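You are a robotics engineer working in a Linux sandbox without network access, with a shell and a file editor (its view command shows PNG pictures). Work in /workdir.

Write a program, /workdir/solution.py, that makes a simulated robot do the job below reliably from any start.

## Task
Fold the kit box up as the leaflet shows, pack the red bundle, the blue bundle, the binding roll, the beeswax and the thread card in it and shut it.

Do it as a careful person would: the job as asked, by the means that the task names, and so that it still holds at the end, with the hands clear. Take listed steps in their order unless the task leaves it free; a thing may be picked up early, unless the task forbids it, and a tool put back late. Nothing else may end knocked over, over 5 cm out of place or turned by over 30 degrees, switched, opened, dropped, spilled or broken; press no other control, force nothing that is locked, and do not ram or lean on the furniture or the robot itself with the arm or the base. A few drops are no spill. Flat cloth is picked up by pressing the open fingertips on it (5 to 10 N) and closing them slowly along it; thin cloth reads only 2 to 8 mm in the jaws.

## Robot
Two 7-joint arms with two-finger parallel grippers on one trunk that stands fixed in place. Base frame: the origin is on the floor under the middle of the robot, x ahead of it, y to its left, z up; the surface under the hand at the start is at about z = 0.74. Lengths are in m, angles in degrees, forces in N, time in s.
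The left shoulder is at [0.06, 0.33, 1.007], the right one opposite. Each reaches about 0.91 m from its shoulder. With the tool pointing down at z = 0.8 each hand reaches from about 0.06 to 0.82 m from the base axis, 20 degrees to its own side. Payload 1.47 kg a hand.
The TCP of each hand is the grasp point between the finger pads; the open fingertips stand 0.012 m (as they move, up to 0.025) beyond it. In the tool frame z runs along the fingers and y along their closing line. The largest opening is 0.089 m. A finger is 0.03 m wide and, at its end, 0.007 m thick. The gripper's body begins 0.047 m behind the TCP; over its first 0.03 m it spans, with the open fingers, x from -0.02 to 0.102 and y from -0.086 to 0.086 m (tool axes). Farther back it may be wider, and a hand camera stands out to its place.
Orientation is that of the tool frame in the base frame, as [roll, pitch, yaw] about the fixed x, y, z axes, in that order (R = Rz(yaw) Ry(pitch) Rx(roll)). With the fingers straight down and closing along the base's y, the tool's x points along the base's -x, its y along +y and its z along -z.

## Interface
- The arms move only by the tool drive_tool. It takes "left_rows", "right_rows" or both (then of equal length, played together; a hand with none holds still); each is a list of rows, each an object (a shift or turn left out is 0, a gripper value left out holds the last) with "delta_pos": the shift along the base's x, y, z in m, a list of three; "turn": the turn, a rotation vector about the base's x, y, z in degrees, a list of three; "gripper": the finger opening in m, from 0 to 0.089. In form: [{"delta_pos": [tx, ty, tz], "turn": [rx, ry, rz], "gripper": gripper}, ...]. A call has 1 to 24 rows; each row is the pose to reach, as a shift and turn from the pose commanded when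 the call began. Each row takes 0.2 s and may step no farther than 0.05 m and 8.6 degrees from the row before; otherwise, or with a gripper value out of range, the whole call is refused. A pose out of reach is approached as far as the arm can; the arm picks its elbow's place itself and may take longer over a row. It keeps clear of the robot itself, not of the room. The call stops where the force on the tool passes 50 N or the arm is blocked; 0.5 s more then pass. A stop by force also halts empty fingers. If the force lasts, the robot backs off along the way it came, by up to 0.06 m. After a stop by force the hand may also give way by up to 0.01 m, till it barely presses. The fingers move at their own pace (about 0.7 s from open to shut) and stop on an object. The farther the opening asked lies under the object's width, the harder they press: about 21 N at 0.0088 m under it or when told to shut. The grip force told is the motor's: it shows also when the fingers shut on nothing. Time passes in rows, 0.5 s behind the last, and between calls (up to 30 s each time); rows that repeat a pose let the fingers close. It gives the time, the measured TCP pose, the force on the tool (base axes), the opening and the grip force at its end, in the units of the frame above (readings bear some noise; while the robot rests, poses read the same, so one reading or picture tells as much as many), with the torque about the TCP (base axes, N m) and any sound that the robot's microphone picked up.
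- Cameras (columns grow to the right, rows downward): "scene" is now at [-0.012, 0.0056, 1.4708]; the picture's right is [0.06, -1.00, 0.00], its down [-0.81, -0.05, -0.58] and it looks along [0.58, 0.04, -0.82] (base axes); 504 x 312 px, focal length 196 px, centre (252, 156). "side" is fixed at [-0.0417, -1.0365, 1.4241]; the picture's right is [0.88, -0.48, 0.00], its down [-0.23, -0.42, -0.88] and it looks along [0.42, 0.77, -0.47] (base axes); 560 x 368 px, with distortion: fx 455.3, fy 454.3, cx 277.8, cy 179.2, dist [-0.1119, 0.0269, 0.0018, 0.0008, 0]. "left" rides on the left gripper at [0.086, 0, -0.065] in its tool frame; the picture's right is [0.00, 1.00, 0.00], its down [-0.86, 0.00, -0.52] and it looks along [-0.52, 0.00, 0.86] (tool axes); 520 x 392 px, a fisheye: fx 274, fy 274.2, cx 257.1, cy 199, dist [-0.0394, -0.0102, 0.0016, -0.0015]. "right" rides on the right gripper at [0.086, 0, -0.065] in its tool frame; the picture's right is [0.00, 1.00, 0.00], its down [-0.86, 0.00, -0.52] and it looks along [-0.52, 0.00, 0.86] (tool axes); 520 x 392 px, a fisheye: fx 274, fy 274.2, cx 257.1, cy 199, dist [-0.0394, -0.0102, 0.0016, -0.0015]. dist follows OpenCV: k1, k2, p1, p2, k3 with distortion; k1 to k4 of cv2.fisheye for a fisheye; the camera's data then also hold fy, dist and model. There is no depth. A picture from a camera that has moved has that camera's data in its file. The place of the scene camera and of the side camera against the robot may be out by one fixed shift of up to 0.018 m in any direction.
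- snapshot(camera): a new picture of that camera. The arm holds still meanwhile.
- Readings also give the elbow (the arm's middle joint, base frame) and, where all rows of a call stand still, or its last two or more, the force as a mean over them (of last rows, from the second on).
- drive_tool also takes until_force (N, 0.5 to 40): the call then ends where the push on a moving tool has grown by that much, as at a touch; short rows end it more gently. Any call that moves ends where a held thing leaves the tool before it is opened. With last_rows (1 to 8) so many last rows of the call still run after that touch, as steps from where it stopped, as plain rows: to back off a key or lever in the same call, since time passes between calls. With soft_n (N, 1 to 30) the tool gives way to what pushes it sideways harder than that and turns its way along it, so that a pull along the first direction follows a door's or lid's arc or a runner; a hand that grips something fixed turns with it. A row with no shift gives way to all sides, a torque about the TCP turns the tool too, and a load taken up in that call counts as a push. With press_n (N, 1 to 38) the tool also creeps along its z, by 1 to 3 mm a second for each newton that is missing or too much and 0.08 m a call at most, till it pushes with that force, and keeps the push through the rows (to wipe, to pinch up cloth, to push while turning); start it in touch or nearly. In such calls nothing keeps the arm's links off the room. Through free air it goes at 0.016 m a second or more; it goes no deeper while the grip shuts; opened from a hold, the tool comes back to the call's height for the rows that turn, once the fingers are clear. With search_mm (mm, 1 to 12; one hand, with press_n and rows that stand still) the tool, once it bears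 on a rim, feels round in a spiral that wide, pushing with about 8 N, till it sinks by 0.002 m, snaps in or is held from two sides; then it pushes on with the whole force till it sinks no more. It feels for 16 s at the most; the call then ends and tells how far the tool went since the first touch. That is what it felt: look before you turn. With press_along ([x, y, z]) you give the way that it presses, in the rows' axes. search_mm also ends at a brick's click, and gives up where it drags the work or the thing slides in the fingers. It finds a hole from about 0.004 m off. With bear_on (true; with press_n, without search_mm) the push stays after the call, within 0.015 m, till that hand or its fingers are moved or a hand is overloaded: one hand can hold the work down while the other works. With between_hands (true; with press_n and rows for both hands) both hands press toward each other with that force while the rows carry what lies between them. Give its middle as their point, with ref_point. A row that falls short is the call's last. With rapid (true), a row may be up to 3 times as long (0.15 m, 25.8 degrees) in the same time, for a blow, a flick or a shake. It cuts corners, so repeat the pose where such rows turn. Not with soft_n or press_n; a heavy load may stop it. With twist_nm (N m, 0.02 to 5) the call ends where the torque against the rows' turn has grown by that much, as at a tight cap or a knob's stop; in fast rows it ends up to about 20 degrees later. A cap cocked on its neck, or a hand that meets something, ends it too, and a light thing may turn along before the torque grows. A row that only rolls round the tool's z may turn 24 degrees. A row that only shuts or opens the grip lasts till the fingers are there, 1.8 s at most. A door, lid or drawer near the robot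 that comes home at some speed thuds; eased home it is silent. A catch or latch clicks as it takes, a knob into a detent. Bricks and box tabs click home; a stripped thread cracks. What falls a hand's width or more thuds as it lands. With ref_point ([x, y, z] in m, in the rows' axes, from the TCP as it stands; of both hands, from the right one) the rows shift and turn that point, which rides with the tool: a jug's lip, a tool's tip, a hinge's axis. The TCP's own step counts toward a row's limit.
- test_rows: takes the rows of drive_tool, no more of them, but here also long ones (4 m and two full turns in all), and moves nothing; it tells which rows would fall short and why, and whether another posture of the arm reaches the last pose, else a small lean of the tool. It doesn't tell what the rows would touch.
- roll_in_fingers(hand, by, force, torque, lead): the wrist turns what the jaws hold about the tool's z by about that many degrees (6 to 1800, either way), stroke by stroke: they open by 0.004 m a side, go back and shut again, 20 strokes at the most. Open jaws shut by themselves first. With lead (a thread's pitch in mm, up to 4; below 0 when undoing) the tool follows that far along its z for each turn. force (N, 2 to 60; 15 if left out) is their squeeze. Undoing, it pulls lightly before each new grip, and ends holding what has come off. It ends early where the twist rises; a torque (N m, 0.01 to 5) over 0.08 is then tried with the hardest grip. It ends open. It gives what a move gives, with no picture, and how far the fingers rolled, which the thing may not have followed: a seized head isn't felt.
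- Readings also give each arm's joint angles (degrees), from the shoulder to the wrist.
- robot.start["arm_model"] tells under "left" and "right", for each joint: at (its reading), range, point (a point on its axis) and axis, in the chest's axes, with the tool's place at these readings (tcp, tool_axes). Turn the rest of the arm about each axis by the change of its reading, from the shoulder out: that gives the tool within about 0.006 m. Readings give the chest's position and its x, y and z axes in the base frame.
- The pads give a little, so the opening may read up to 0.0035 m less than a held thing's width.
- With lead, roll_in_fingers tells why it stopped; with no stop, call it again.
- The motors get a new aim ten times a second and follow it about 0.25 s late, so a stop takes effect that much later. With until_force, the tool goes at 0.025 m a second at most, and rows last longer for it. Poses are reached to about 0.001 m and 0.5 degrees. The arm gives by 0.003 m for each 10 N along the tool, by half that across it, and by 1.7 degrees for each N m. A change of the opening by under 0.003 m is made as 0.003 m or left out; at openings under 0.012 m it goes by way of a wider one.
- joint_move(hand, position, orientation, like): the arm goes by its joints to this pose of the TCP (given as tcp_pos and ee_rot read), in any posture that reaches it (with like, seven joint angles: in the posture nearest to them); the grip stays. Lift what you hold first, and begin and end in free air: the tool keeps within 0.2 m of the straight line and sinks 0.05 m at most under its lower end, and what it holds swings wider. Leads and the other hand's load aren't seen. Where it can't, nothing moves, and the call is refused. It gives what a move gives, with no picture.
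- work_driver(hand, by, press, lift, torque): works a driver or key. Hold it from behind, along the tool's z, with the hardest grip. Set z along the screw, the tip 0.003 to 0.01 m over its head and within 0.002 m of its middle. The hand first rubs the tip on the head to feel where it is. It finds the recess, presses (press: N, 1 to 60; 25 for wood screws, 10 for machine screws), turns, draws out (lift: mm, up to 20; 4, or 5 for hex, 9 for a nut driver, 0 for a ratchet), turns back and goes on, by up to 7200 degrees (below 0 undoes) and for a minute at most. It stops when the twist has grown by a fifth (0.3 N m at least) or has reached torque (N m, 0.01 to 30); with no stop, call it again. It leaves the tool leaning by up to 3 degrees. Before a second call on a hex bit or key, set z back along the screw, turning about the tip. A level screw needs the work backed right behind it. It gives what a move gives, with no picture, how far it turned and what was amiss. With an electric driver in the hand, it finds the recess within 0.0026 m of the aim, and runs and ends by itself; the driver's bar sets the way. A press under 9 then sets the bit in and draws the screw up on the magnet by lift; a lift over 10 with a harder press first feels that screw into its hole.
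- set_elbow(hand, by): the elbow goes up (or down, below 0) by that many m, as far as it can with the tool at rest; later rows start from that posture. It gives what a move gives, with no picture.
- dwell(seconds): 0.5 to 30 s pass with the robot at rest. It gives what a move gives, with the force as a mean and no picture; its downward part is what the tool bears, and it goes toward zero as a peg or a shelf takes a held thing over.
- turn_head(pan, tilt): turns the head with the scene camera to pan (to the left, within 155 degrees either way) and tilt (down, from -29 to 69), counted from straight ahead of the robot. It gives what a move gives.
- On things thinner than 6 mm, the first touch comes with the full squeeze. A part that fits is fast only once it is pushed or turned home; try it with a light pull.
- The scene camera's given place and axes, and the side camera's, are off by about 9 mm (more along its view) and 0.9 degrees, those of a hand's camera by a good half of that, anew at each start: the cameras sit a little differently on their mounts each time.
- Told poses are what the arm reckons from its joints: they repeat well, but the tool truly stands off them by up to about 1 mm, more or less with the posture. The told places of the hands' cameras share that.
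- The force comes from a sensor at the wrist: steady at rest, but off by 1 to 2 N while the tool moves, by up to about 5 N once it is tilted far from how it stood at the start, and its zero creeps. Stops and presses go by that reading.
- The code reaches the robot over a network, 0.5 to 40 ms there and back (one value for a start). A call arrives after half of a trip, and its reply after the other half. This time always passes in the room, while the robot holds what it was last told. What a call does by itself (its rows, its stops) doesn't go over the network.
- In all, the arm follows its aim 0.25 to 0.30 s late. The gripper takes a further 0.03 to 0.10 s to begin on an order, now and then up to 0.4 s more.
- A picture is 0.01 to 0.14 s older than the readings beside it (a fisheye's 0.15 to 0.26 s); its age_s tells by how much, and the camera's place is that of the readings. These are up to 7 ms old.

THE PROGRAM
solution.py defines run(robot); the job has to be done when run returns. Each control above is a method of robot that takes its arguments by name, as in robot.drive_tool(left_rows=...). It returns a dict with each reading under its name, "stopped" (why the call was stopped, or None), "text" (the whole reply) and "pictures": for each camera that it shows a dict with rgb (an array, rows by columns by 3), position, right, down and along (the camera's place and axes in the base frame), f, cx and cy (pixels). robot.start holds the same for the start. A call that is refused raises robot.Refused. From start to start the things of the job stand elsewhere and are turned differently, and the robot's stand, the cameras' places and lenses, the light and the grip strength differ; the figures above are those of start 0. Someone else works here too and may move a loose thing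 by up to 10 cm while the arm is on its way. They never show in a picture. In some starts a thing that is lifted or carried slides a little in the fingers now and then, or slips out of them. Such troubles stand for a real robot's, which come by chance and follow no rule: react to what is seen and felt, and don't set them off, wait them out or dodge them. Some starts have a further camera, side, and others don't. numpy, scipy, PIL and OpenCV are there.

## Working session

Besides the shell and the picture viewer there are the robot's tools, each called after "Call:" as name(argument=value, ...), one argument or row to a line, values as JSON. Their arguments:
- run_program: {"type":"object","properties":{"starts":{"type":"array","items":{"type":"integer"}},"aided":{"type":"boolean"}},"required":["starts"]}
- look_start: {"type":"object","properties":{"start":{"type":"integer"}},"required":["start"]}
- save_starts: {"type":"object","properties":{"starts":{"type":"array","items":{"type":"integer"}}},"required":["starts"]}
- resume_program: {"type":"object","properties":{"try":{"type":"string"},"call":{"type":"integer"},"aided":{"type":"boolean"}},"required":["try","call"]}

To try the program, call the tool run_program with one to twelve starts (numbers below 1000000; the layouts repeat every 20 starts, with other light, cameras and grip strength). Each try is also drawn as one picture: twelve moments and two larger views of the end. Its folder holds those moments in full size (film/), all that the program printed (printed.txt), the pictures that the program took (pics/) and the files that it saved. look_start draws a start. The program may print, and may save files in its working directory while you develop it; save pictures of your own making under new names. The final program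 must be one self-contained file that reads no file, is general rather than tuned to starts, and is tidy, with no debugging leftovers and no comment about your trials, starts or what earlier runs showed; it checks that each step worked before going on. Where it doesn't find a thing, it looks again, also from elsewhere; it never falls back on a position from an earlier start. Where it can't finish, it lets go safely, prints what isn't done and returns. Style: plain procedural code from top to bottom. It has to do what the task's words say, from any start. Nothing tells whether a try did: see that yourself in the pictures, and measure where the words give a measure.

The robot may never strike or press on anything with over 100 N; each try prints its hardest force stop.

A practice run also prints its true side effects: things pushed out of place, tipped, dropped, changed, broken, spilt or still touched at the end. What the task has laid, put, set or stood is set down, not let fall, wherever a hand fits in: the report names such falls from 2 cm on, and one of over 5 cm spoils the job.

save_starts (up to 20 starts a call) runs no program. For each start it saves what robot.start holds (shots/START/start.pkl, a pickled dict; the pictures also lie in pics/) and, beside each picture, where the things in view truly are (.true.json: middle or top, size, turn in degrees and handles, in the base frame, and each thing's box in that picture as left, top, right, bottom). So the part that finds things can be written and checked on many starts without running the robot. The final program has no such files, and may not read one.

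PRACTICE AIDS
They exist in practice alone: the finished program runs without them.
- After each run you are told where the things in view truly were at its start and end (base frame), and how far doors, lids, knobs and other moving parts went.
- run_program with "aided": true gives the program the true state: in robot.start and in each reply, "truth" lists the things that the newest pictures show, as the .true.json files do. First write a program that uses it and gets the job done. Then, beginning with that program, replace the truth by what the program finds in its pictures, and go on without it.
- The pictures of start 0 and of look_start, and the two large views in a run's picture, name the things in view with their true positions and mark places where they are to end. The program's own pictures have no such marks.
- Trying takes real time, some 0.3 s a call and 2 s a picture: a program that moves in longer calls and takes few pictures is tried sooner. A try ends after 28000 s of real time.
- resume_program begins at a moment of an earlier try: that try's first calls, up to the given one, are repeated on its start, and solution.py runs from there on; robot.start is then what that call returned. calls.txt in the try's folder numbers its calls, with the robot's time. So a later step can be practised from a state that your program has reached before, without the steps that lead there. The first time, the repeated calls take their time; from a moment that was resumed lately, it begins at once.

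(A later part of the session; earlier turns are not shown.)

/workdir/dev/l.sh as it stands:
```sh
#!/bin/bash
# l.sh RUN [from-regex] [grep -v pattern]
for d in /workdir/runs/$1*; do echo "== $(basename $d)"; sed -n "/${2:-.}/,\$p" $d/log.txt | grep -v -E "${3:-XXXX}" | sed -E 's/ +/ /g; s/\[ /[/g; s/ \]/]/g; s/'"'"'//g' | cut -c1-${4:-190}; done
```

```bash
cd /workdir; dev/l.sh 040 . 'spot#9.*1\.[4-9]|gripped|  set |File'
```

```text
== 040_start40
0 finding the blank t=0.0 real=0
 fit#9 984/0 0.48px at [0.44 0.138] -26.1 err [1. -0.4] -0.1 
1 making room t=28.7 real=45
 spot#10 blue bundle 1.77 [0.673 0.328] err [2. 2.] -1 
 spot#11 binding roll 1.56 [0.528 -0.174] err [-2. -1.] -1 
 fit#13 180/0 0.50px at [0.44 0.138] -26.0 err [0.3 -0.] 0.0 
 !! 103.3 stopped in row 3 (right hand): the held thing left the tool; the commanded pose is now the measured []
 fit#15 227/0 0.49px at [0.46 0.101] -11.3 err [0.5 -1.] -0.3 
 fit#17 215/0 0.49px at [0.46 0.101] -11.4 err [0.3 -0.8] -0.4 
 !! 121.9 stopped in row 2 (left hand): the held thing left the tool; the commanded pose is now the measured o []
 fit#19 270/0 0.26px at [0.472 0.081] -0.7 err [0.4 -0.2] -0.7 
2 the far side t=124.1 real=183
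 fit#21 271/0 0.51px at [0.472 0.082] -0.7 err [-0.3 0.9] -0.7 
 preload 2 t=145.8 l [143.1 2.6 2.] F [17.8 0.1 0.6] 0.0 
 pried t=151.7 l [115.5 2.3 43.4] F [8.4 1.9 7.] 0.0 
 fit#23 140/0 0.27px at [0.471 0.086] -0.1 err [-0.3 1.1] -0.1 {far side: 27.7} {far side: 30.8}
 overfolded t=171.9 l [63.6 -2.1 23.1] F [7.1 1.5 2.6] 0.0 
 true {far front ear: -22.4, far back ear: -22.4, far side: 144.2}
 fit#25 115/0 0.26px at [0.471 0.085] -0.1 err [0.3 -0.5] -0.1 {far side: 78.2, far front ear: -6.4, far back ear: -10.0} {far front ear: -8.7, far back ear: -8.7, far side: 85.1}
3 the near side t=175.8 real=278
 fit#27 160/37 0.99px at [0.469 0.08] -0.1 err [1. -0.8] -1.1 
 (vec(-side * 0.028, -own * 0.012), vec(-14 * side, -16 * own)), 143, [SIDES[side] + " front ear", SIDES[side] + " back ear"])
 hold(other(pusher), *holding, 32, edge_pose(np.r_[hinge + out * length, 0], out, bearing, 0), [name] if box.folds[name] else [])
 locate(loose=loose)
 raise Setback("the box does not lie as expected")
<run_path>.Setback: the box does not lie as expected

end 182.5 real=288
== 040_start41
0 finding the blank t=0.0 real=0
 fit#9 1184/0 0.48px at [0.567 -0.008] 37.8 err [-0.5 0.8] -0.2 
1 making room t=27.3 real=42
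 spot#10 blue bundle 1.82 [0.443 0.391] err [-1. 3.] 0 
 def dev_step(what, step): step()
 clear_work_room()
 hand, pitch = pick_up(name)
 raise Setback(f"the fingers met something beside the {name}")
<run_path>.Setback: the fingers met something beside the blue bundle

end 43.5 real=60
== 040_start42
0 finding the blank t=0.0 real=0
 fit#9 1398/0 0.50px at [0.56 0.081] 13.7 err [0.8 0.2] -0.3 
 spot#9 binding roll 1.27 [0.641 -0.364] err [0. -5.] 5 
1 making room t=28.6 real=43
 fit#11 231/0 0.50px at [0.56 0.082] 13.8 err [0.8 0.6] -0.2 
 !! 47.0 stopped in row 4 (right hand): the held thing left the tool; the commanded pose is now the measured []
 fit#13 240/0 0.49px at [0.559 0.082] 13.0 err [0.7 0.6] 0.0 
 fit#15 230/0 0.49px at [0.559 0.082] 13.1 err [0.9 0.8] 0.1 
 !! 68.2 stopped in row 2 (right hand): the held thing left the tool; the commanded pose is now the measured []
 fit#17 231/0 0.48px at [0.539 0.085] 1.3 err [0.6 0.4] 0.3 
2 the far side t=70.6 real=105
 fit#19 195/0 0.76px at [0.538 0.086] 1.3 err [0. 0.7] 0.3 
 preload 3 t=95.0 l [144.6 2.5 1.2] F [17.7 -0. 0.6] 0.0 
 pried t=101.0 l [118.4 2.3 42.7] F [8.9 2.2 7.] 0.0 
 fit#21 101/0 0.27px at [0.538 0.091] 1.7 err [-0.3 1.9] -0.3 {far side: 28.7} {far side: 29.8}
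 overfolded t=121.3 l [64.5 -2. 22.2] F [8.2 -0.9 1.7] 0.0 
 true {far front ear: -26.3, far side: 145.6, far back ear: -26.3}
 fit#23 84/0 0.26px at [0.539 0.09] 1.9 err [0.5 1.1] -0.1 {far side: 90.8, far front ear: -10.0, far back ear: -10.0} {far front ear: -11.2, far side: 85.9, far back ear: -11.2}
3 the near side t=125.3 real=201
 fit#25 115/0 1.24px at [0.539 0.086] 2.1 err [4. 1.3] 0.1 
 !! 141.1 stopped in row 4 (right hand): the force on the tool passed its limit at 50 N (the readings are from []
 (vec(-side * 0.028, -own * 0.012), vec(-14 * side, -16 * own)), 143, [SIDES[side] + " front ear", SIDES[side] + " back ear"])
 if not pry_up(pusher, hinge, out, length, bearing):
 move(hand, [raised(beside, rig.goal[hand][2] - table.top), beside])
 raise Setback(f"the {hand} hand stopped short ({why})")
<run_path>.Setback: the right hand stopped short (stopped in row 4 (right hand): the force on the tool passed its limit at 50 N (the readings are from

end 141.1 real=225
== 040_start56
0 finding the blank t=0.0 real=0
 fit#9 982/0 0.26px at [0.349 0.049] 6.0 err [-0.6 -0.6] -0.0 
 spot#9 binding roll 1.14 [0.296 -0.361] err [9. 4.] 6 NO
 spot#13 binding roll 1.02 [0.294 -0.358] err [7. 7.] 6 NO
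 spot#17 binding roll 1.22 [0.297 -0.364] err [10. 1.] 6 NO
 spot#21 binding roll 1.02 [0.296 -0.355] err [9. 10.] 6 NO
 dev_step(what, step)
 def dev_step(what, step): step()
 find_things(views)
 raise Setback("not to be found: " + ", ".join(missing))
<run_path>.Setback: not to be found: binding roll

end 66.6 real=96
```

```bash
cd /workdir && wc -l dev/src/*.py dev/*.py && cat dev/build.sh dev/l.sh
```

```text
   280 dev/src/10_motion.py
   323 dev/src/20_see.py
   247 dev/src/25_things.py
   104 dev/src/28_stock.py
   272 dev/src/30_fold.py
    38 dev/src/40_pack.py
    42 dev/src/50_run.py
    66 dev/src/80_dev.py
   291 dev/30_fold_v1.py
    88 dev/base.py
    17 dev/col.py
    16 dev/col2.py
    19 dev/e1.py
    42 dev/e2.py
    52 dev/fit0.py
    33 dev/lay.py
    26 dev/lib.py
     8 dev/resume.py
    12 dev/sheet.py
     7 dev/sub.py
     1 dev/t.py
    14 dev/v1.py
     7 dev/v2.py
    19 dev/v3.py
    10 dev/v4.py
    11 dev/v5.py
    29 dev/v6.py
     3 dev/v7.py
    21 dev/view.py
  2098 total
#!/bin/bash
cd /workdir; cat dev/src/[1-8]*.py ${1:-dev/t.py} > solution.py; python3 -m py_compile solution.py
#!/bin/bash
# l.sh RUN [from-regex] [grep -v pattern]
for d in /workdir/runs/$1*; do echo "== $(basename $d)"; sed -n "/${2:-.}/,\$p" $d/log.txt | grep -v -E "${3:-XXXX}" | sed -E 's/ +/ /g; s/\[ /[/g; s/ \]/]/g; s/'"'"'//g' | cut -c1-${4:-190}; done
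```

```bash
cd /workdir && cat dev/src/10_motion.py
```

```text
import math
from itertools import product
from types import SimpleNamespace

import cv2
import numpy as np
from scipy.ndimage import map_coordinates
from scipy.optimize import least_squares
from scipy.spatial.distance import cdist
from scipy.spatial.transform import Rotation

HANDS = ("left", "right")
SHOULDER = {"left": np.array([0.06, 0.33]), "right": np.array([0.06, -0.33])}
SHOULDER_HEIGHT = 1.007
OUTWARD = {"left": 1, "right": -1}
WIDE = 0.089            # largest opening of the fingers
FINGER = 0.007          # thickness of a fingertip
UP = np.array([0.0, 0.0, 1.0])

# What is known of the robot, the table and the box; filled in as the job goes on.
rig = SimpleNamespace()
table = SimpleNamespace()
box = SimpleNamespace()


class Setback(Exception):
    """A step did not turn out as it should."""


# ---------------------------------------------------------------- small maths

def vec(*values):
    return np.array(values, float)


def sin(degrees):
    return np.sin(np.radians(degrees))


def cos(degrees):
    return np.cos(np.radians(degrees))


def wrap(degrees, period=360.0):
    return (degrees + period / 2) % period - period / 2


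def heading(direction):
    return math.degrees(math.atan2(direction[1], direction[0]))


def toward(degrees):
    return vec(cos(degrees), sin(degrees))


def turned(rotation_vector):
    return Rotation.from_rotvec(rotation_vector, degrees=True).as_matrix()


def turn_of(matrix):
    return Rotation.from_matrix(matrix).as_rotvec(degrees=True)


# ---------------------------------------------------------------- moving the hands
# A hand's pose is seven numbers: the point midway between the fingertips' ends (x, y, z),
# the heading of its camera side, the lean of the hand's top toward x and y, and the opening.

def finger_reach(opening):
    """How far the fingertips stand beyond the TCP."""
    return math.sqrt(0.055 ** 2 - ((opening - 0.018) / 2) ** 2) - 0.0296


def tool_frame(pose):
    axes = turned([-pose[5], pose[4], 0]) @ turned([0, 0, pose[3]]) @ np.diag([1.0, -1.0, -1.0])
    return pose[:3] - axes[:, 2] * finger_reach(pose[6]), axes


def unwound(hand, pose):
    """The same pose with its heading counted within the wrist's range."""
    pose = np.array(pose, float)
    outward = heading(pose[:2] - SHOULDER[hand])
    pose[3] = outward + wrap(pose[3] - outward)
    return pose


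def spare_reach(hand, pose):
    """How much farther the arm could stretch from this pose."""
    tcp, axes = tool_frame(pose)
    wrist = tcp - 0.247 * axes[:, 2] - np.r_[SHOULDER[hand], SHOULDER_HEIGHT]
    along = wrist @ axes[:, 2]
    return 0.638 - math.hypot(np.linalg.norm(wrist - along * axes[:, 2]) - 0.076, along)


def within_reach(hand, pose):
    """The same pose, leaning toward the shoulder as far as the arm's length asks for."""
    pose = unwound(hand, pose)
    for _ in range(40):
        if spare_reach(hand, pose) >= 0:
            break
        pose[4:6] += toward(heading(SHOULDER[hand] - pose[:2]))
    return pose


def measured(hand):
    """The hand's pose by the latest readings."""
    axes = Rotation.from_euler("xyz", rig.reading[hand + "_ee_rot"], degrees=True).as_matrix()
    tilt = math.degrees(math.acos(min(1.0, -axes[2, 2])))
    lean = tilt * toward(heading(-axes[:, 2]))
    bearing = heading(turned([lean[1], -lean[0], 0]) @ axes[:, 0])
    opening = rig.goal[hand][6]
    tip = np.array(rig.reading[hand + "_tcp_pos"]) + axes[:, 2] * finger_reach(opening)
    return np.r_[tip, rig.goal[hand][3] + wrap(bearing - rig.goal[hand][3]), lean, opening]


def force(hand):
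    """The force on the hand, less what it read when it was last free."""
    reading = rig.reading.get(hand + "_mean force", rig.reading[hand + "_force"])
    return np.array(reading) - rig.tare[hand]


def tare(hand):
    wait(0.5)
    rig.tare[hand] = rig.tare[hand] + force(hand)


def wait(seconds):
    rig.reading = rig.robot.dwell(seconds=seconds)


def play(ways, **options):
    """Play a list of poses for one hand or both, one a row. Returns why it stopped short, or None."""
    for first in range(0, max(map(len, ways.values())), 24):
        rows = {}
        for hand, way in ways.items():
            p0, r0 = tool_frame(rig.goal[hand])
            rows[hand + "_rows"] = batch = []
            for pose in way[first:first + 24]:
                p1, r1 = tool_frame(pose)
                batch.append({"delta_pos": (p1 - p0).tolist(), "turn": turn_of(r1 @ r0.T).tolist()})
                if pose[6] != rig.goal[hand][6]:
                    batch[-1]["gripper"] = float(np.clip(pose[6], 0, WIDE))
                rig.goal[hand] = pose
        rig.reading = rig.robot.drive_tool(**rows, **options)
        rig.clicks += rig.reading["text"].count("click")
        why = rig.reading["stopped"] or ("out of reach" if "out of reach" in rig.reading["text"] else None)
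        if why or "press_n" in options:
            for hand in ways:
                rig.goal[hand] = measured(hand)
        if why:
            dev_why(why)
            return why
    return None


def stepped(last, poses, step=0.04, spin=8.0):
    """The poses, with as many put in between as the rows' limits ask for."""
    way = []
    for pose in poses:
        swing = abs(pose[3] - last[3]) + np.linalg.norm(pose[4:6] - last[4:6])
        span = max(np.linalg.norm(tool_frame(pose)[0] - tool_frame(last)[0]), np.linalg.norm(pose[:3] - last[:3]))
        count = max(1, math.ceil(max(span / step, swing / spin) - 1e-6))
        way += [last + (pose - last) * k / count for k in range(1, count)] + [pose]
        last = pose
    return way


def follow(hand, poses, step=0.04, **options):
    """Take the hand through the poses. Returns why it stopped short, or None."""
    return play({hand: stepped(rig.goal[hand], poses, step)}, **options)


def move_both(*stations):
    """Take both hands at once through these stations, each a pose for each hand."""
    ways = {hand: [] for hand in HANDS}
    for station in stations:
        for hand, way in ways.items():
            way += stepped((way or [rig.goal[hand]])[-1], [within_reach(hand, station[hand])])
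        count = max(map(len, ways.values()))
        for way in ways.values():
            way += way[-1:] * (count - len(way))
    why = play(ways)
    if why:
        raise Setback(f"the hands stopped short ({why})")


def shift(hand, by, **options):
    return follow(hand, [moved(rig.goal[hand], by)], **options)


def move(hand, poses, **options):
    """Like follow, for motions that must not stop short."""
    why = follow(hand, [within_reach(hand, pose) for pose in poses], **options)
    if why:
        raise Setback(f"the {hand} hand stopped short ({why})")


def at_height(pose, height):
    return np.r_[pose[:2], table.top + height, pose[3:]]


def raise_elbow(hand):
    """Bring the elbow back up if it has swung in toward the other arm."""
    way = rig.goal[hand][:2] - SHOULDER[hand]
    elbow = np.array(rig.reading[hand + "_elbow"][:2]) - SHOULDER[hand]
    inward = (way[0] * elbow[1] - way[1] * elbow[0]) / np.linalg.norm(way) * (1 if hand == "right" else -1)
    if inward > 0.03:
        rig.reading = rig.robot.set_elbow(hand=hand, by=0.15)
        rig.goal[hand] = measured(hand)


def other(hand):
    return HANDS[hand == "left"]


def raised(pose, height):
    return at_height(pose, max(height, pose[2] - table.top))


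def moved(pose, by):
    return pose + np.r_[by, np.zeros(7 - len(by))]


def opened(pose, opening):
    return np.r_[pose[:6], opening]


def lift(hand, height):
    """Raise the hand straight up; the card may cling to the fingers at first."""
    goal = within_reach(hand, raised(rig.goal[hand], height))
    if rig.goal[hand][2] < goal[2] - 0.002 and follow(hand, [goal]):
        move(hand, [goal])


def bring_both(poses):
    """Take both hands to these poses, keeping them high and well apart on the way."""
    for hand in HANDS:
        lift(hand, box.headroom)
    move_both(*({hand: moved(raised(station[hand], box.headroom), (0, 0.12 * OUTWARD[hand])) for hand in HANDS}
                for station in (rig.goal, poses)))
    for hand in HANDS:
        raise_elbow(hand)
    move_both({hand: raised(poses[hand], box.headroom) for hand in HANDS}, poses)


def touch_down(hand, depth, push=3.0):
    """Lower the hand until it touches something. Returns whether it did."""
    tare(hand)
    start = rig.goal[hand]
    touched = shift(hand, -depth * UP, until_force=push)
    rig.goal[hand] = np.r_[start[:2], rig.goal[hand][2], start[3:]]
    return bool(touched)


def bear_down(hand, push):
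    """Press straight down with this force and keep pressing."""
    ease = np.zeros(3)
    for _ in range(3):
        follow(hand, [moved(rig.goal[hand], ease)] * 5, press_n=push, press_along=[0, 0, -1], bear_on=True)
        ease = force(hand) * vec(0.0003, 0.0003, 0)
        if np.linalg.norm(ease) < 0.0008 and force(hand)[2] > 0.8 * push:
            return


# ---------------------------------------------------------------- the box's own frame
# u runs away from the robot along the front crease, v toward the front wall, and heights count
# from the table. With the lid on the left the frame is a mirror image and the hands change roles.

def box_axes():
    return np.c_[toward(box.turn), box.mirror * toward(box.turn + 90)]


def at(place, bearing, lean=(0, 0), opening=0.0):
    """A hand's pose, given in the box's frame."""
    axes = box_axes()
    return np.r_[box.middle + axes @ place[:2], table.top + place[2],
                 box.turn + box.mirror * bearing, axes @ lean, opening]


def in_base(direction):
    return np.r_[box_axes() @ direction[:2], direction[2] if len(direction) > 2 else 0.0]
```

```bash
cd /workdir && cat dev/src/20_see.py
```

```text
# ---------------------------------------------------------------- pictures
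UNSEEN, OTHER, MAT, CARD, WHITE, RED, BLUE, YELLOW, ORANGE, PURPLE = range(10)
BLOOM = 0.5                     # pixels by which bright card spreads over the darker mat
MAT_TINT = vec(-0.26, 0.23)     # log(red / green) and log(blue / green) of the table's mat


def as_view(hand, shot):
    """A hand camera's picture with its pixels sorted by colour; the mat serves as the white balance."""
    rgb = cv2.GaussianBlur(shot["rgb"].astype(np.float32), (0, 0), 0.7) + 4
    tint = np.log(rgb[..., ::2] / rgb[..., 1:2])
    mat = (tint[..., 0] < -0.12) & (tint[..., 1] > 0.1) & (rgb[..., 2] > 60)
    if mat.mean() > 0.04:
        rig.balance[hand] = np.median(tint[mat], axis=0) - MAT_TINT, np.median(rgb[mat][:, 1])
    cast, level = rig.balance[hand]
    red, blue = np.moveaxis(tint - cast, 2, 0)
    light = rgb.max(axis=2) / level
    rows, columns = np.indices(light.shape)
    rules = {
        UNSEEN: (light < 0.3) | (rows > 335) | (np.hypot(rows - shot["cy"], columns - shot["cx"]) > 0.93 * shot["f"]),
        RED: (red > 0.55) & (abs(blue) < 0.3 * red),
        PURPLE: (red > 0.08) & (blue > 0.35),
        BLUE: (red < -0.25) & (blue > 0.45) & (light > 0.75),
        MAT: (red < -0.05) & (blue > 0.03) & (blue - red > 0.14),
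        WHITE: (abs(red) < 0.13) & (abs(blue) < 0.17) & (light > 1.25),
        YELLOW: (red > -0.15) & (blue < -0.3) & (blue < -4.2 * red),
        ORANGE: (red > 0.12) & (blue < -0.52) & (light > 1.15),
        CARD: (red > 0.085) & (blue < -0.17),
    }
    return SimpleNamespace(hand=hand, shot=shot, warmth=rgb[..., 0] - rgb[..., 2], light=light,
                           colour=np.select(list(rules.values()), list(rules), OTHER).astype(np.uint8))


def look(*hands):
    """Let the arms come to rest and take a picture with each of these hands."""
    wait(0.6)
    return [as_view(hand, dev_shot(hand)) for hand in hands]


def camera_frame(view):
    """The camera's place and axes, corrected for how it truly sits on its mount."""
    axes = np.c_[view.shot["right"], view.shot["down"], view.shot["along"]]
    mount = rig.mount[view.hand]
    return view.shot["position"] + axes @ mount[:3], axes @ turned(mount[3:])


def project(view, points):
    """The pixels at which a fisheye picture shows these points."""
    place, axes = camera_frame(view)
    local = (points - place) @ axes
    aside = np.hypot(local[..., 0], local[..., 1]) + 1e-9
    angle = np.minimum(np.arctan2(aside, local[..., 2]), 1.4)
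    stretch = angle * np.polyval(np.r_[view.shot["dist"][::-1], 1], angle ** 2) / aside
    return local[..., :2] * stretch[..., None] * (view.shot["f"], view.shot["fy"]) + (view.shot["cx"], view.shot["cy"])


def sample(image, pixels, order=0):
    return map_coordinates(image, [pixels[..., 1], pixels[..., 0]], order=order)


def grid(low, high, step):
    return np.stack(np.meshgrid(*(np.arange(a, b, step) for a, b in zip(low, high)), indexing="ij"), axis=-1)


def from_above(view, places, height):
    """The colours that the picture shows at these places of a level plane."""
    return sample(view.colour, project(view, np.dstack([places, np.full(places.shape[:2], table.top + height)])))


def rated(colours, ratings, otherwise):
    """A number for each colour; what is unseen counts for nothing."""
    values = np.full(PURPLE + 1, otherwise, np.float32)
    values[[UNSEEN, *ratings]] = [0, *ratings.values()]
    return values[colours]


def spun(points, degrees):
    return points @ turned([0, 0, degrees])[:2, :2].T


def rectangle(length, width):
    return vec((1, 1), (-1, 1), (-1, -1), (1, -1)) * (length / 2, width / 2)


def best_match(places, layers, turns, margin):
    """Where and how turned a shape best covers high ratings and has low ones round it.

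    Each layer is a map of ratings over `places` and the shape's polygons. Returns the score, the place and the turn.
    """
    step = places[1, 0, 0] - places[0, 0, 0]
    best = -np.inf, None, None
    for turn in turns:
        scores = 0
        for ratings, polygons in layers:
            half = math.ceil((max(np.linalg.norm(p, axis=1).max() for p in polygons) + margin) / step) + 1
            fine = np.zeros((6 * half + 3,) * 2, np.uint8)
            for polygon in polygons:
                cv2.fillPoly(fine, [np.round((spun(polygon, turn)[:, ::-1] / step + half) * 48 + 16).astype(np.int32)], 1, shift=4)
            ring = (cv2.distanceTransform(1 - fine, cv2.DIST_L2, 3) < 3 * margin / step) & (fine == 0)
            stencil = 9 * cv2.resize(fine / fine.sum() - ring / ring.sum(), (2 * half + 1,) * 2, interpolation=cv2.INTER_AREA)
            scores = scores + cv2.filter2D(ratings, -1, stencil, borderType=cv2.BORDER_CONSTANT)
        peak = np.unravel_index(scores.argmax(), scores.shape)
        if scores[peak] > best[0]:
            best = float(scores[peak]), places[peak], float(turn)
    return best


# ---------------------------------------------------------------- the table, the leaflet and the loose things
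LEAFLET = vec(0.193, 0.42, 0.265)   # depth, width and height of its sloping stand

# The outlines have the direction in which the fingers close as their x; `period` is the turn after which they look the same.
THINGS = {
    "red bundle": SimpleNamespace(colour=RED, outline=rectangle(0.048, 0.09), height=0.018, period=180),
    "blue bundle": SimpleNamespace(colour=BLUE, outline=rectangle(0.048, 0.09), height=0.018, period=180),
    "binding roll": SimpleNamespace(colour=YELLOW, outline=0.0242 * toward(np.arange(7.5, 360, 15)).T, height=0.02, period=15),
    "beeswax": SimpleNamespace(colour=ORANGE, outline=0.025 * toward(np.arange(30, 360, 60)).T, height=0.018, period=60),
    "thread card": SimpleNamespace(colour=PURPLE, outline=rectangle(0.044, 0.056), height=0.016, period=180),
}


def find_table(views):
    """Measure where the mat ends at the front and at both sides."""
    places = grid((0.1, -1.0), (0.8, 1.1), 0.004)
    seen = np.array([from_above(view, places, 0) for view in views])
    votes = rated(seen, {MAT: 1, YELLOW: 0, WHITE: 0, CARD: -0.1}, -1).sum(axis=0).clip(-1, 1)
    xs, ys = places[:, 0, 0], places[0, :, 1]
    table.edge = xs[np.cumsum(votes[:, abs(ys - 0.07) < 0.45].sum(axis=1)).argmin()]
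    tally = np.cumsum(votes[abs(xs - table.edge - 0.17) < 0.13].sum(axis=0))
    table.right, table.left = ys[tally[ys < 0].argmin()], ys[tally.argmax()]


def find_leaflet(views):
    """Measure where the leaflet stands, by the line on which it meets the mat."""
    places = grid((table.edge + 0.2, -0.6), (table.edge + 0.9, 0.7), 0.005)
    seen = np.array([from_above(view, places, 0) for view in views])
    ratings = np.where((seen == MAT).any(axis=0), -1, (seen == WHITE).any(axis=0)).astype(np.float32)
    foot = rectangle(0.08, LEAFLET[1]) + (0.04, 0)
    score, place, turn = best_match(places, [(ratings, [foot])], np.arange(-30, 31, 2), 0.02)
    if score > 0.35:
        table.leaflet = SimpleNamespace(place=place + toward(turn) * LEAFLET[0] / 2, turn=turn)


def spot(view, name, low, high, lifted=0.0):
    """Look for a thing within a rectangle of the table. Returns the match's score, its place and its turn."""
    thing = THINGS[name]
    height = lifted + thing.height * 0.7

    def match(places, turns):
        colours = from_above(view, places, height)
        step = places[1, 0, 0] - places[0, 0, 0]
        disc = cv2.getStructuringElement(cv2.MORPH_ELLIPSE, (2 * round(0.014 / step) + 1,) * 2)
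        near = cv2.dilate((colours == thing.colour).astype(np.uint8), disc)
        own = (cv2.erode(near, disc) > 0) | (near > 0) & (colours == WHITE)
        ratings = np.where(own, 1, rated(colours, {}, -1))
        return best_match(places, [(ratings, [thing.outline])], turns, 0.007)
    _, place, turn = match(grid(low, high, 0.004), np.arange(0, thing.period, 15))
    return match(grid(place - 0.07, place + 0.07, 0.001), turn + np.arange(-16, 17, 2) * (thing.period > 15))


def find_thing(views, name, low, high, sure=1.35):
    """Note where a thing lies, if one of the pictures shows it within this rectangle. Returns whether one does."""
    low, high = np.maximum(low, (table.edge, table.right)), np.minimum(high, (1.05, table.left))
    score, place, turn = max((spot(view, name, low, high) for view in views), key=lambda match: match[0])
    dev_spot(name, score, place, turn, sure)
    if score > sure:
        THINGS[name].place, THINGS[name].turn = place, turn
    return score > sure


# ---------------------------------------------------------------- the blank, panel by panel

def panel(parent, out, crease, corners, symmetric=False):
    """A panel that hangs on `parent` by a crease that far along `out`; lengths are given in mm."""
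    corners = vec(*corners) / 1000
    if symmetric:
        corners = np.r_[corners, corners[::-1] * (-1, 1)]
    points, runs = [], []
    for a, b in zip(corners, np.roll(corners, -1, axis=0)):
        count = math.ceil(np.linalg.norm(b - a) / 0.006)
        points += [a + (b - a) * (k + 0.5) / count for k in range(count)]
        runs += [(b - a) / np.linalg.norm(b - a)] * count
    rim = np.concatenate([np.linspace(a, b, 6)[:-1] for a, b in zip(corners, np.roll(corners, -1, axis=0))])
    return SimpleNamespace(parent=parent, out=vec(*out, 0), crease=crease / 1000, rim=rim, points=vec(*points), runs=vec(*runs))


BOARD = 0.003           # thickness of the card
SIDES = {1: "far", -1: "near"}
PANELS = {
    "floor": panel(None, (0, 0), 0, [(91.5, -96.6), (91.5, 96.6)], True),
    "front wall": panel("floor", (0, 1), 96.6, [(93.5, 96.6), (93.5, 144.6)], True),
    "wall top": panel("front wall", (0, 1), 144.6, [(89.3, 144.6), (89.3, 151.3)], True),
    "inner wall": panel("wall top", (0, 1), 151.3, [(89.3, 151.3), (87, 198), (67, 198), (66, 200.8), (35, 200.8), (34, 198)], True),
    "back wall": panel("floor", (0, -1), 96.6, [(91.5, -96.6), (91.5, -144.6)], True),
    "lid": panel("back wall", (0, -1), 144.6, [(87, -144.6), (87, -327.6)], True),
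    "flap": panel("lid", (0, -1), 327.6, [(81.5, -327.6), (71, -366)], True),
}
for sign, word in SIDES.items():
    for part, hangs_on, way_out, distance, shape in (
            ("side", "floor", (sign, 0), 91.5, [(91.5, -94.5), (140, -94.5), (140, 94.5), (91.5, 94.5)]),
            ("front ear", word + " side", (0, 1), 93.2, [(95.8, 93.2), (138, 93.2), (138, 135), (127.5, 153.6), (95.8, 153.6)]),
            ("back ear", word + " side", (0, -1), 93.2, [(94.5, -93.2), (137.5, -93.2), (137, -130), (127, -148.5), (94.5, -148.5)]),
            ("wing", "lid", (sign, 0), 87, [(87, -150), (98.5, -154), (109, -164), (118, -177.5), (126, -192), (126, -305), (87, -320)])):
        PANELS[f"{word} {part}"] = panel(hangs_on, way_out, distance, [(sign * u, v) for u, v in shape])


def panel_frames():
    """For each panel the matrix and the shift that take a point of the flat blank to where it is now."""
    level = np.eye(3)
    level[:2, :2] = box_axes()
    frames = {"floor": (level, np.r_[box.middle, table.top + BOARD / 2])}
    for name, part in list(PANELS.items())[1:]:
        axes, origin = frames[part.parent]
        bend, crease = turned(np.cross(part.out, UP) * box.folds[name]), part.out * part.crease
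        frames[name] = axes @ bend, origin + axes @ (crease - bend @ crease)
    return frames


def placed(frame, flat, face=0.0):
    return flat @ frame[0][:, :2].T + frame[0][:, 2] * face * BOARD / 2 + frame[1]


def outline_points(view):
    """The points of the panels' edges that should stand out against the table in this picture.

    Returns their panels' numbers, their places on the flat blank, their pixels and their outward normals.
    """
    frames = panel_frames()
    covered = np.zeros(view.colour.shape, np.uint8)
    found = []
    for number, (name, part) in enumerate(PANELS.items()):
        for face in (-1, 1):
            cv2.fillPoly(covered, [np.round(16 * project(view, placed(frames[name], part.rim, face))).astype(np.int32)], 1, shift=4)
        lower, upper = (project(view, placed(frames[name], part.points, face)) for face in (-1, 1))
        along = project(view, placed(frames[name], part.points + 0.001 * part.runs, 1)) - upper
        for normal in (along[:, ::-1] * (1, -1), along[:, ::-1] * (-1, 1)):
            normal = normal / (np.linalg.norm(normal, axis=1, keepdims=True) + 1e-9)
            face = np.sign(((upper - lower) * normal).sum(axis=1, keepdims=True))
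            found.append(np.c_[np.full(len(face), number), part.points, face * BOARD / 2, np.where(face > 0, upper, lower), normal])
    found = np.concatenate(found)
    pixels, normals = found[:, 4:6], found[:, 6:]
    found = found[(sample(view.colour, pixels + 4 * normals) != UNSEEN) & (sample(view.colour, pixels - 4 * normals) != UNSEEN)
                  & (sum(sample(covered, pixels + gap * normals) for gap in (2.5, 5)) == 0)]
    return found[:, 0].astype(int), found[:, 1:4], found[:, 4:6], found[:, 6:]


def nearest_edges(view, pixels, normals, reach):
    """How far along each normal the picture changes from card to mat; NaN where it doesn't within reach."""
    offsets = np.arange(-reach - 3, reach + 3.1, 0.25)
    line = pixels[:, None] + offsets[:, None] * normals[:, None]
    warmth, colour = sample(view.warmth, line, 1), sample(view.colour, line)
    drop = (warmth[:, 8:-16] - warmth[:, 16:-8]) * np.isin(colour[:, :-24], (CARD, ORANGE)) * (colour[:, 24:] == MAT)
    return np.where(drop.max(axis=1) > 12, offsets[12:-12][drop.argmax(axis=1)] - BLOOM, np.nan)


def fit_box(views, loose=(), calibrate=False):
    """Fit the box's place, the angles of the `loose` folds and, if asked, the cameras' mounts to the outline in the pictures.

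    Returns whether the pictures bear the result out.
    """
    def take(change):
        values = start + change * doubt
        box.middle, box.turn = values[:2], values[2]
        box.folds.update(zip(loose, values[3:]))
        if calibrate:
            rig.mount = dict(zip(HANDS, values[-12:].reshape(2, 6)))

    def misses(change):
        take(change)
        axes, origins = map(np.array, zip(*panel_frames().values()))
        return np.concatenate([((project(view, np.einsum("nij,nj->ni", axes[number], flat) + origins[number]) - pixels) * normals).sum(axis=1)
                               for view, number, flat, pixels, normals in matches] + [change])
    start = np.r_[box.middle, box.turn, [box.folds[name] for name in loose], np.ravel([rig.mount[hand] for hand in HANDS] * calibrate)]
    doubt = np.r_[0.004, 0.004, 1.5, [8.0] * len(loose), ([0.003] * 3 + [0.4] * 3) * 2 * calibrate]
    change = np.zeros(len(start))
    for reach in (20, 12, 6, 3):
        matches = []
        for view in views:
            number, flat, pixels, normals = outline_points(view)
            offset = nearest_edges(view, pixels, normals, reach)
            kept = np.isfinite(offset)
            matches.append((view, number[kept], flat[kept], (pixels + offset[:, None] * normals)[kept], normals[kept]))
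        change = least_squares(misses, change, loss="soft_l1", f_scale=0.7, max_nfev=12).x
        take(change)
    right, wrong = outline_agreement(views)
    dev_fit(misses(change), right, wrong, loose)
    if right >= 20 and wrong <= 0.12 * right:
        return True
    take(0.0)
    return False


def outline_agreement(views):
    """At how many points the pictures bear the box's outline out, and at how many they show the mat within it."""
    right = wrong = 0
    for view in views:
        _, _, pixels, normals = outline_points(view)
        inside, outside = (sample(view.colour, pixels + gap * normals) for gap in (-3, 3))
        right += np.sum(np.isin(inside, (CARD, ORANGE)) & (outside == MAT))
        wrong += np.sum(inside == MAT)
    return right, wrong


def guess_fold(views, name, angles):
    """Take that one of the angles for a fold with which the outline agrees best."""
    def agreement(angle):
        box.folds[name] = angle
        return np.subtract(*outline_agreement(views))
    box.folds[name] = float(max(angles, key=agreement))


def search_box(views, turns):
    """Search the whole table for the box, folded as it is now and turned from where it was by one of `turns`."""
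    places = grid((0.1, -0.7), (1.0, 0.8), 0.006)
    frames = panel_frames()
    layers = []
    for view in views:
        eye = camera_frame(view)[0]
        rims = [placed(frames[name], part.rim) - eye for name, part in PANELS.items()]
        shadows = [eye[:2] + rim[:, :2] * ((table.top - eye[2]) / np.minimum(rim[:, 2:], -0.1)) - box.middle for rim in rims]
        layers.append((rated(from_above(view, places, 0), {CARD: 1, MAT: -1}, 0), shadows))
    _, box.middle, turn = best_match(places, layers, turns, 0.02)
    box.turn = wrap(box.turn + turn)
```

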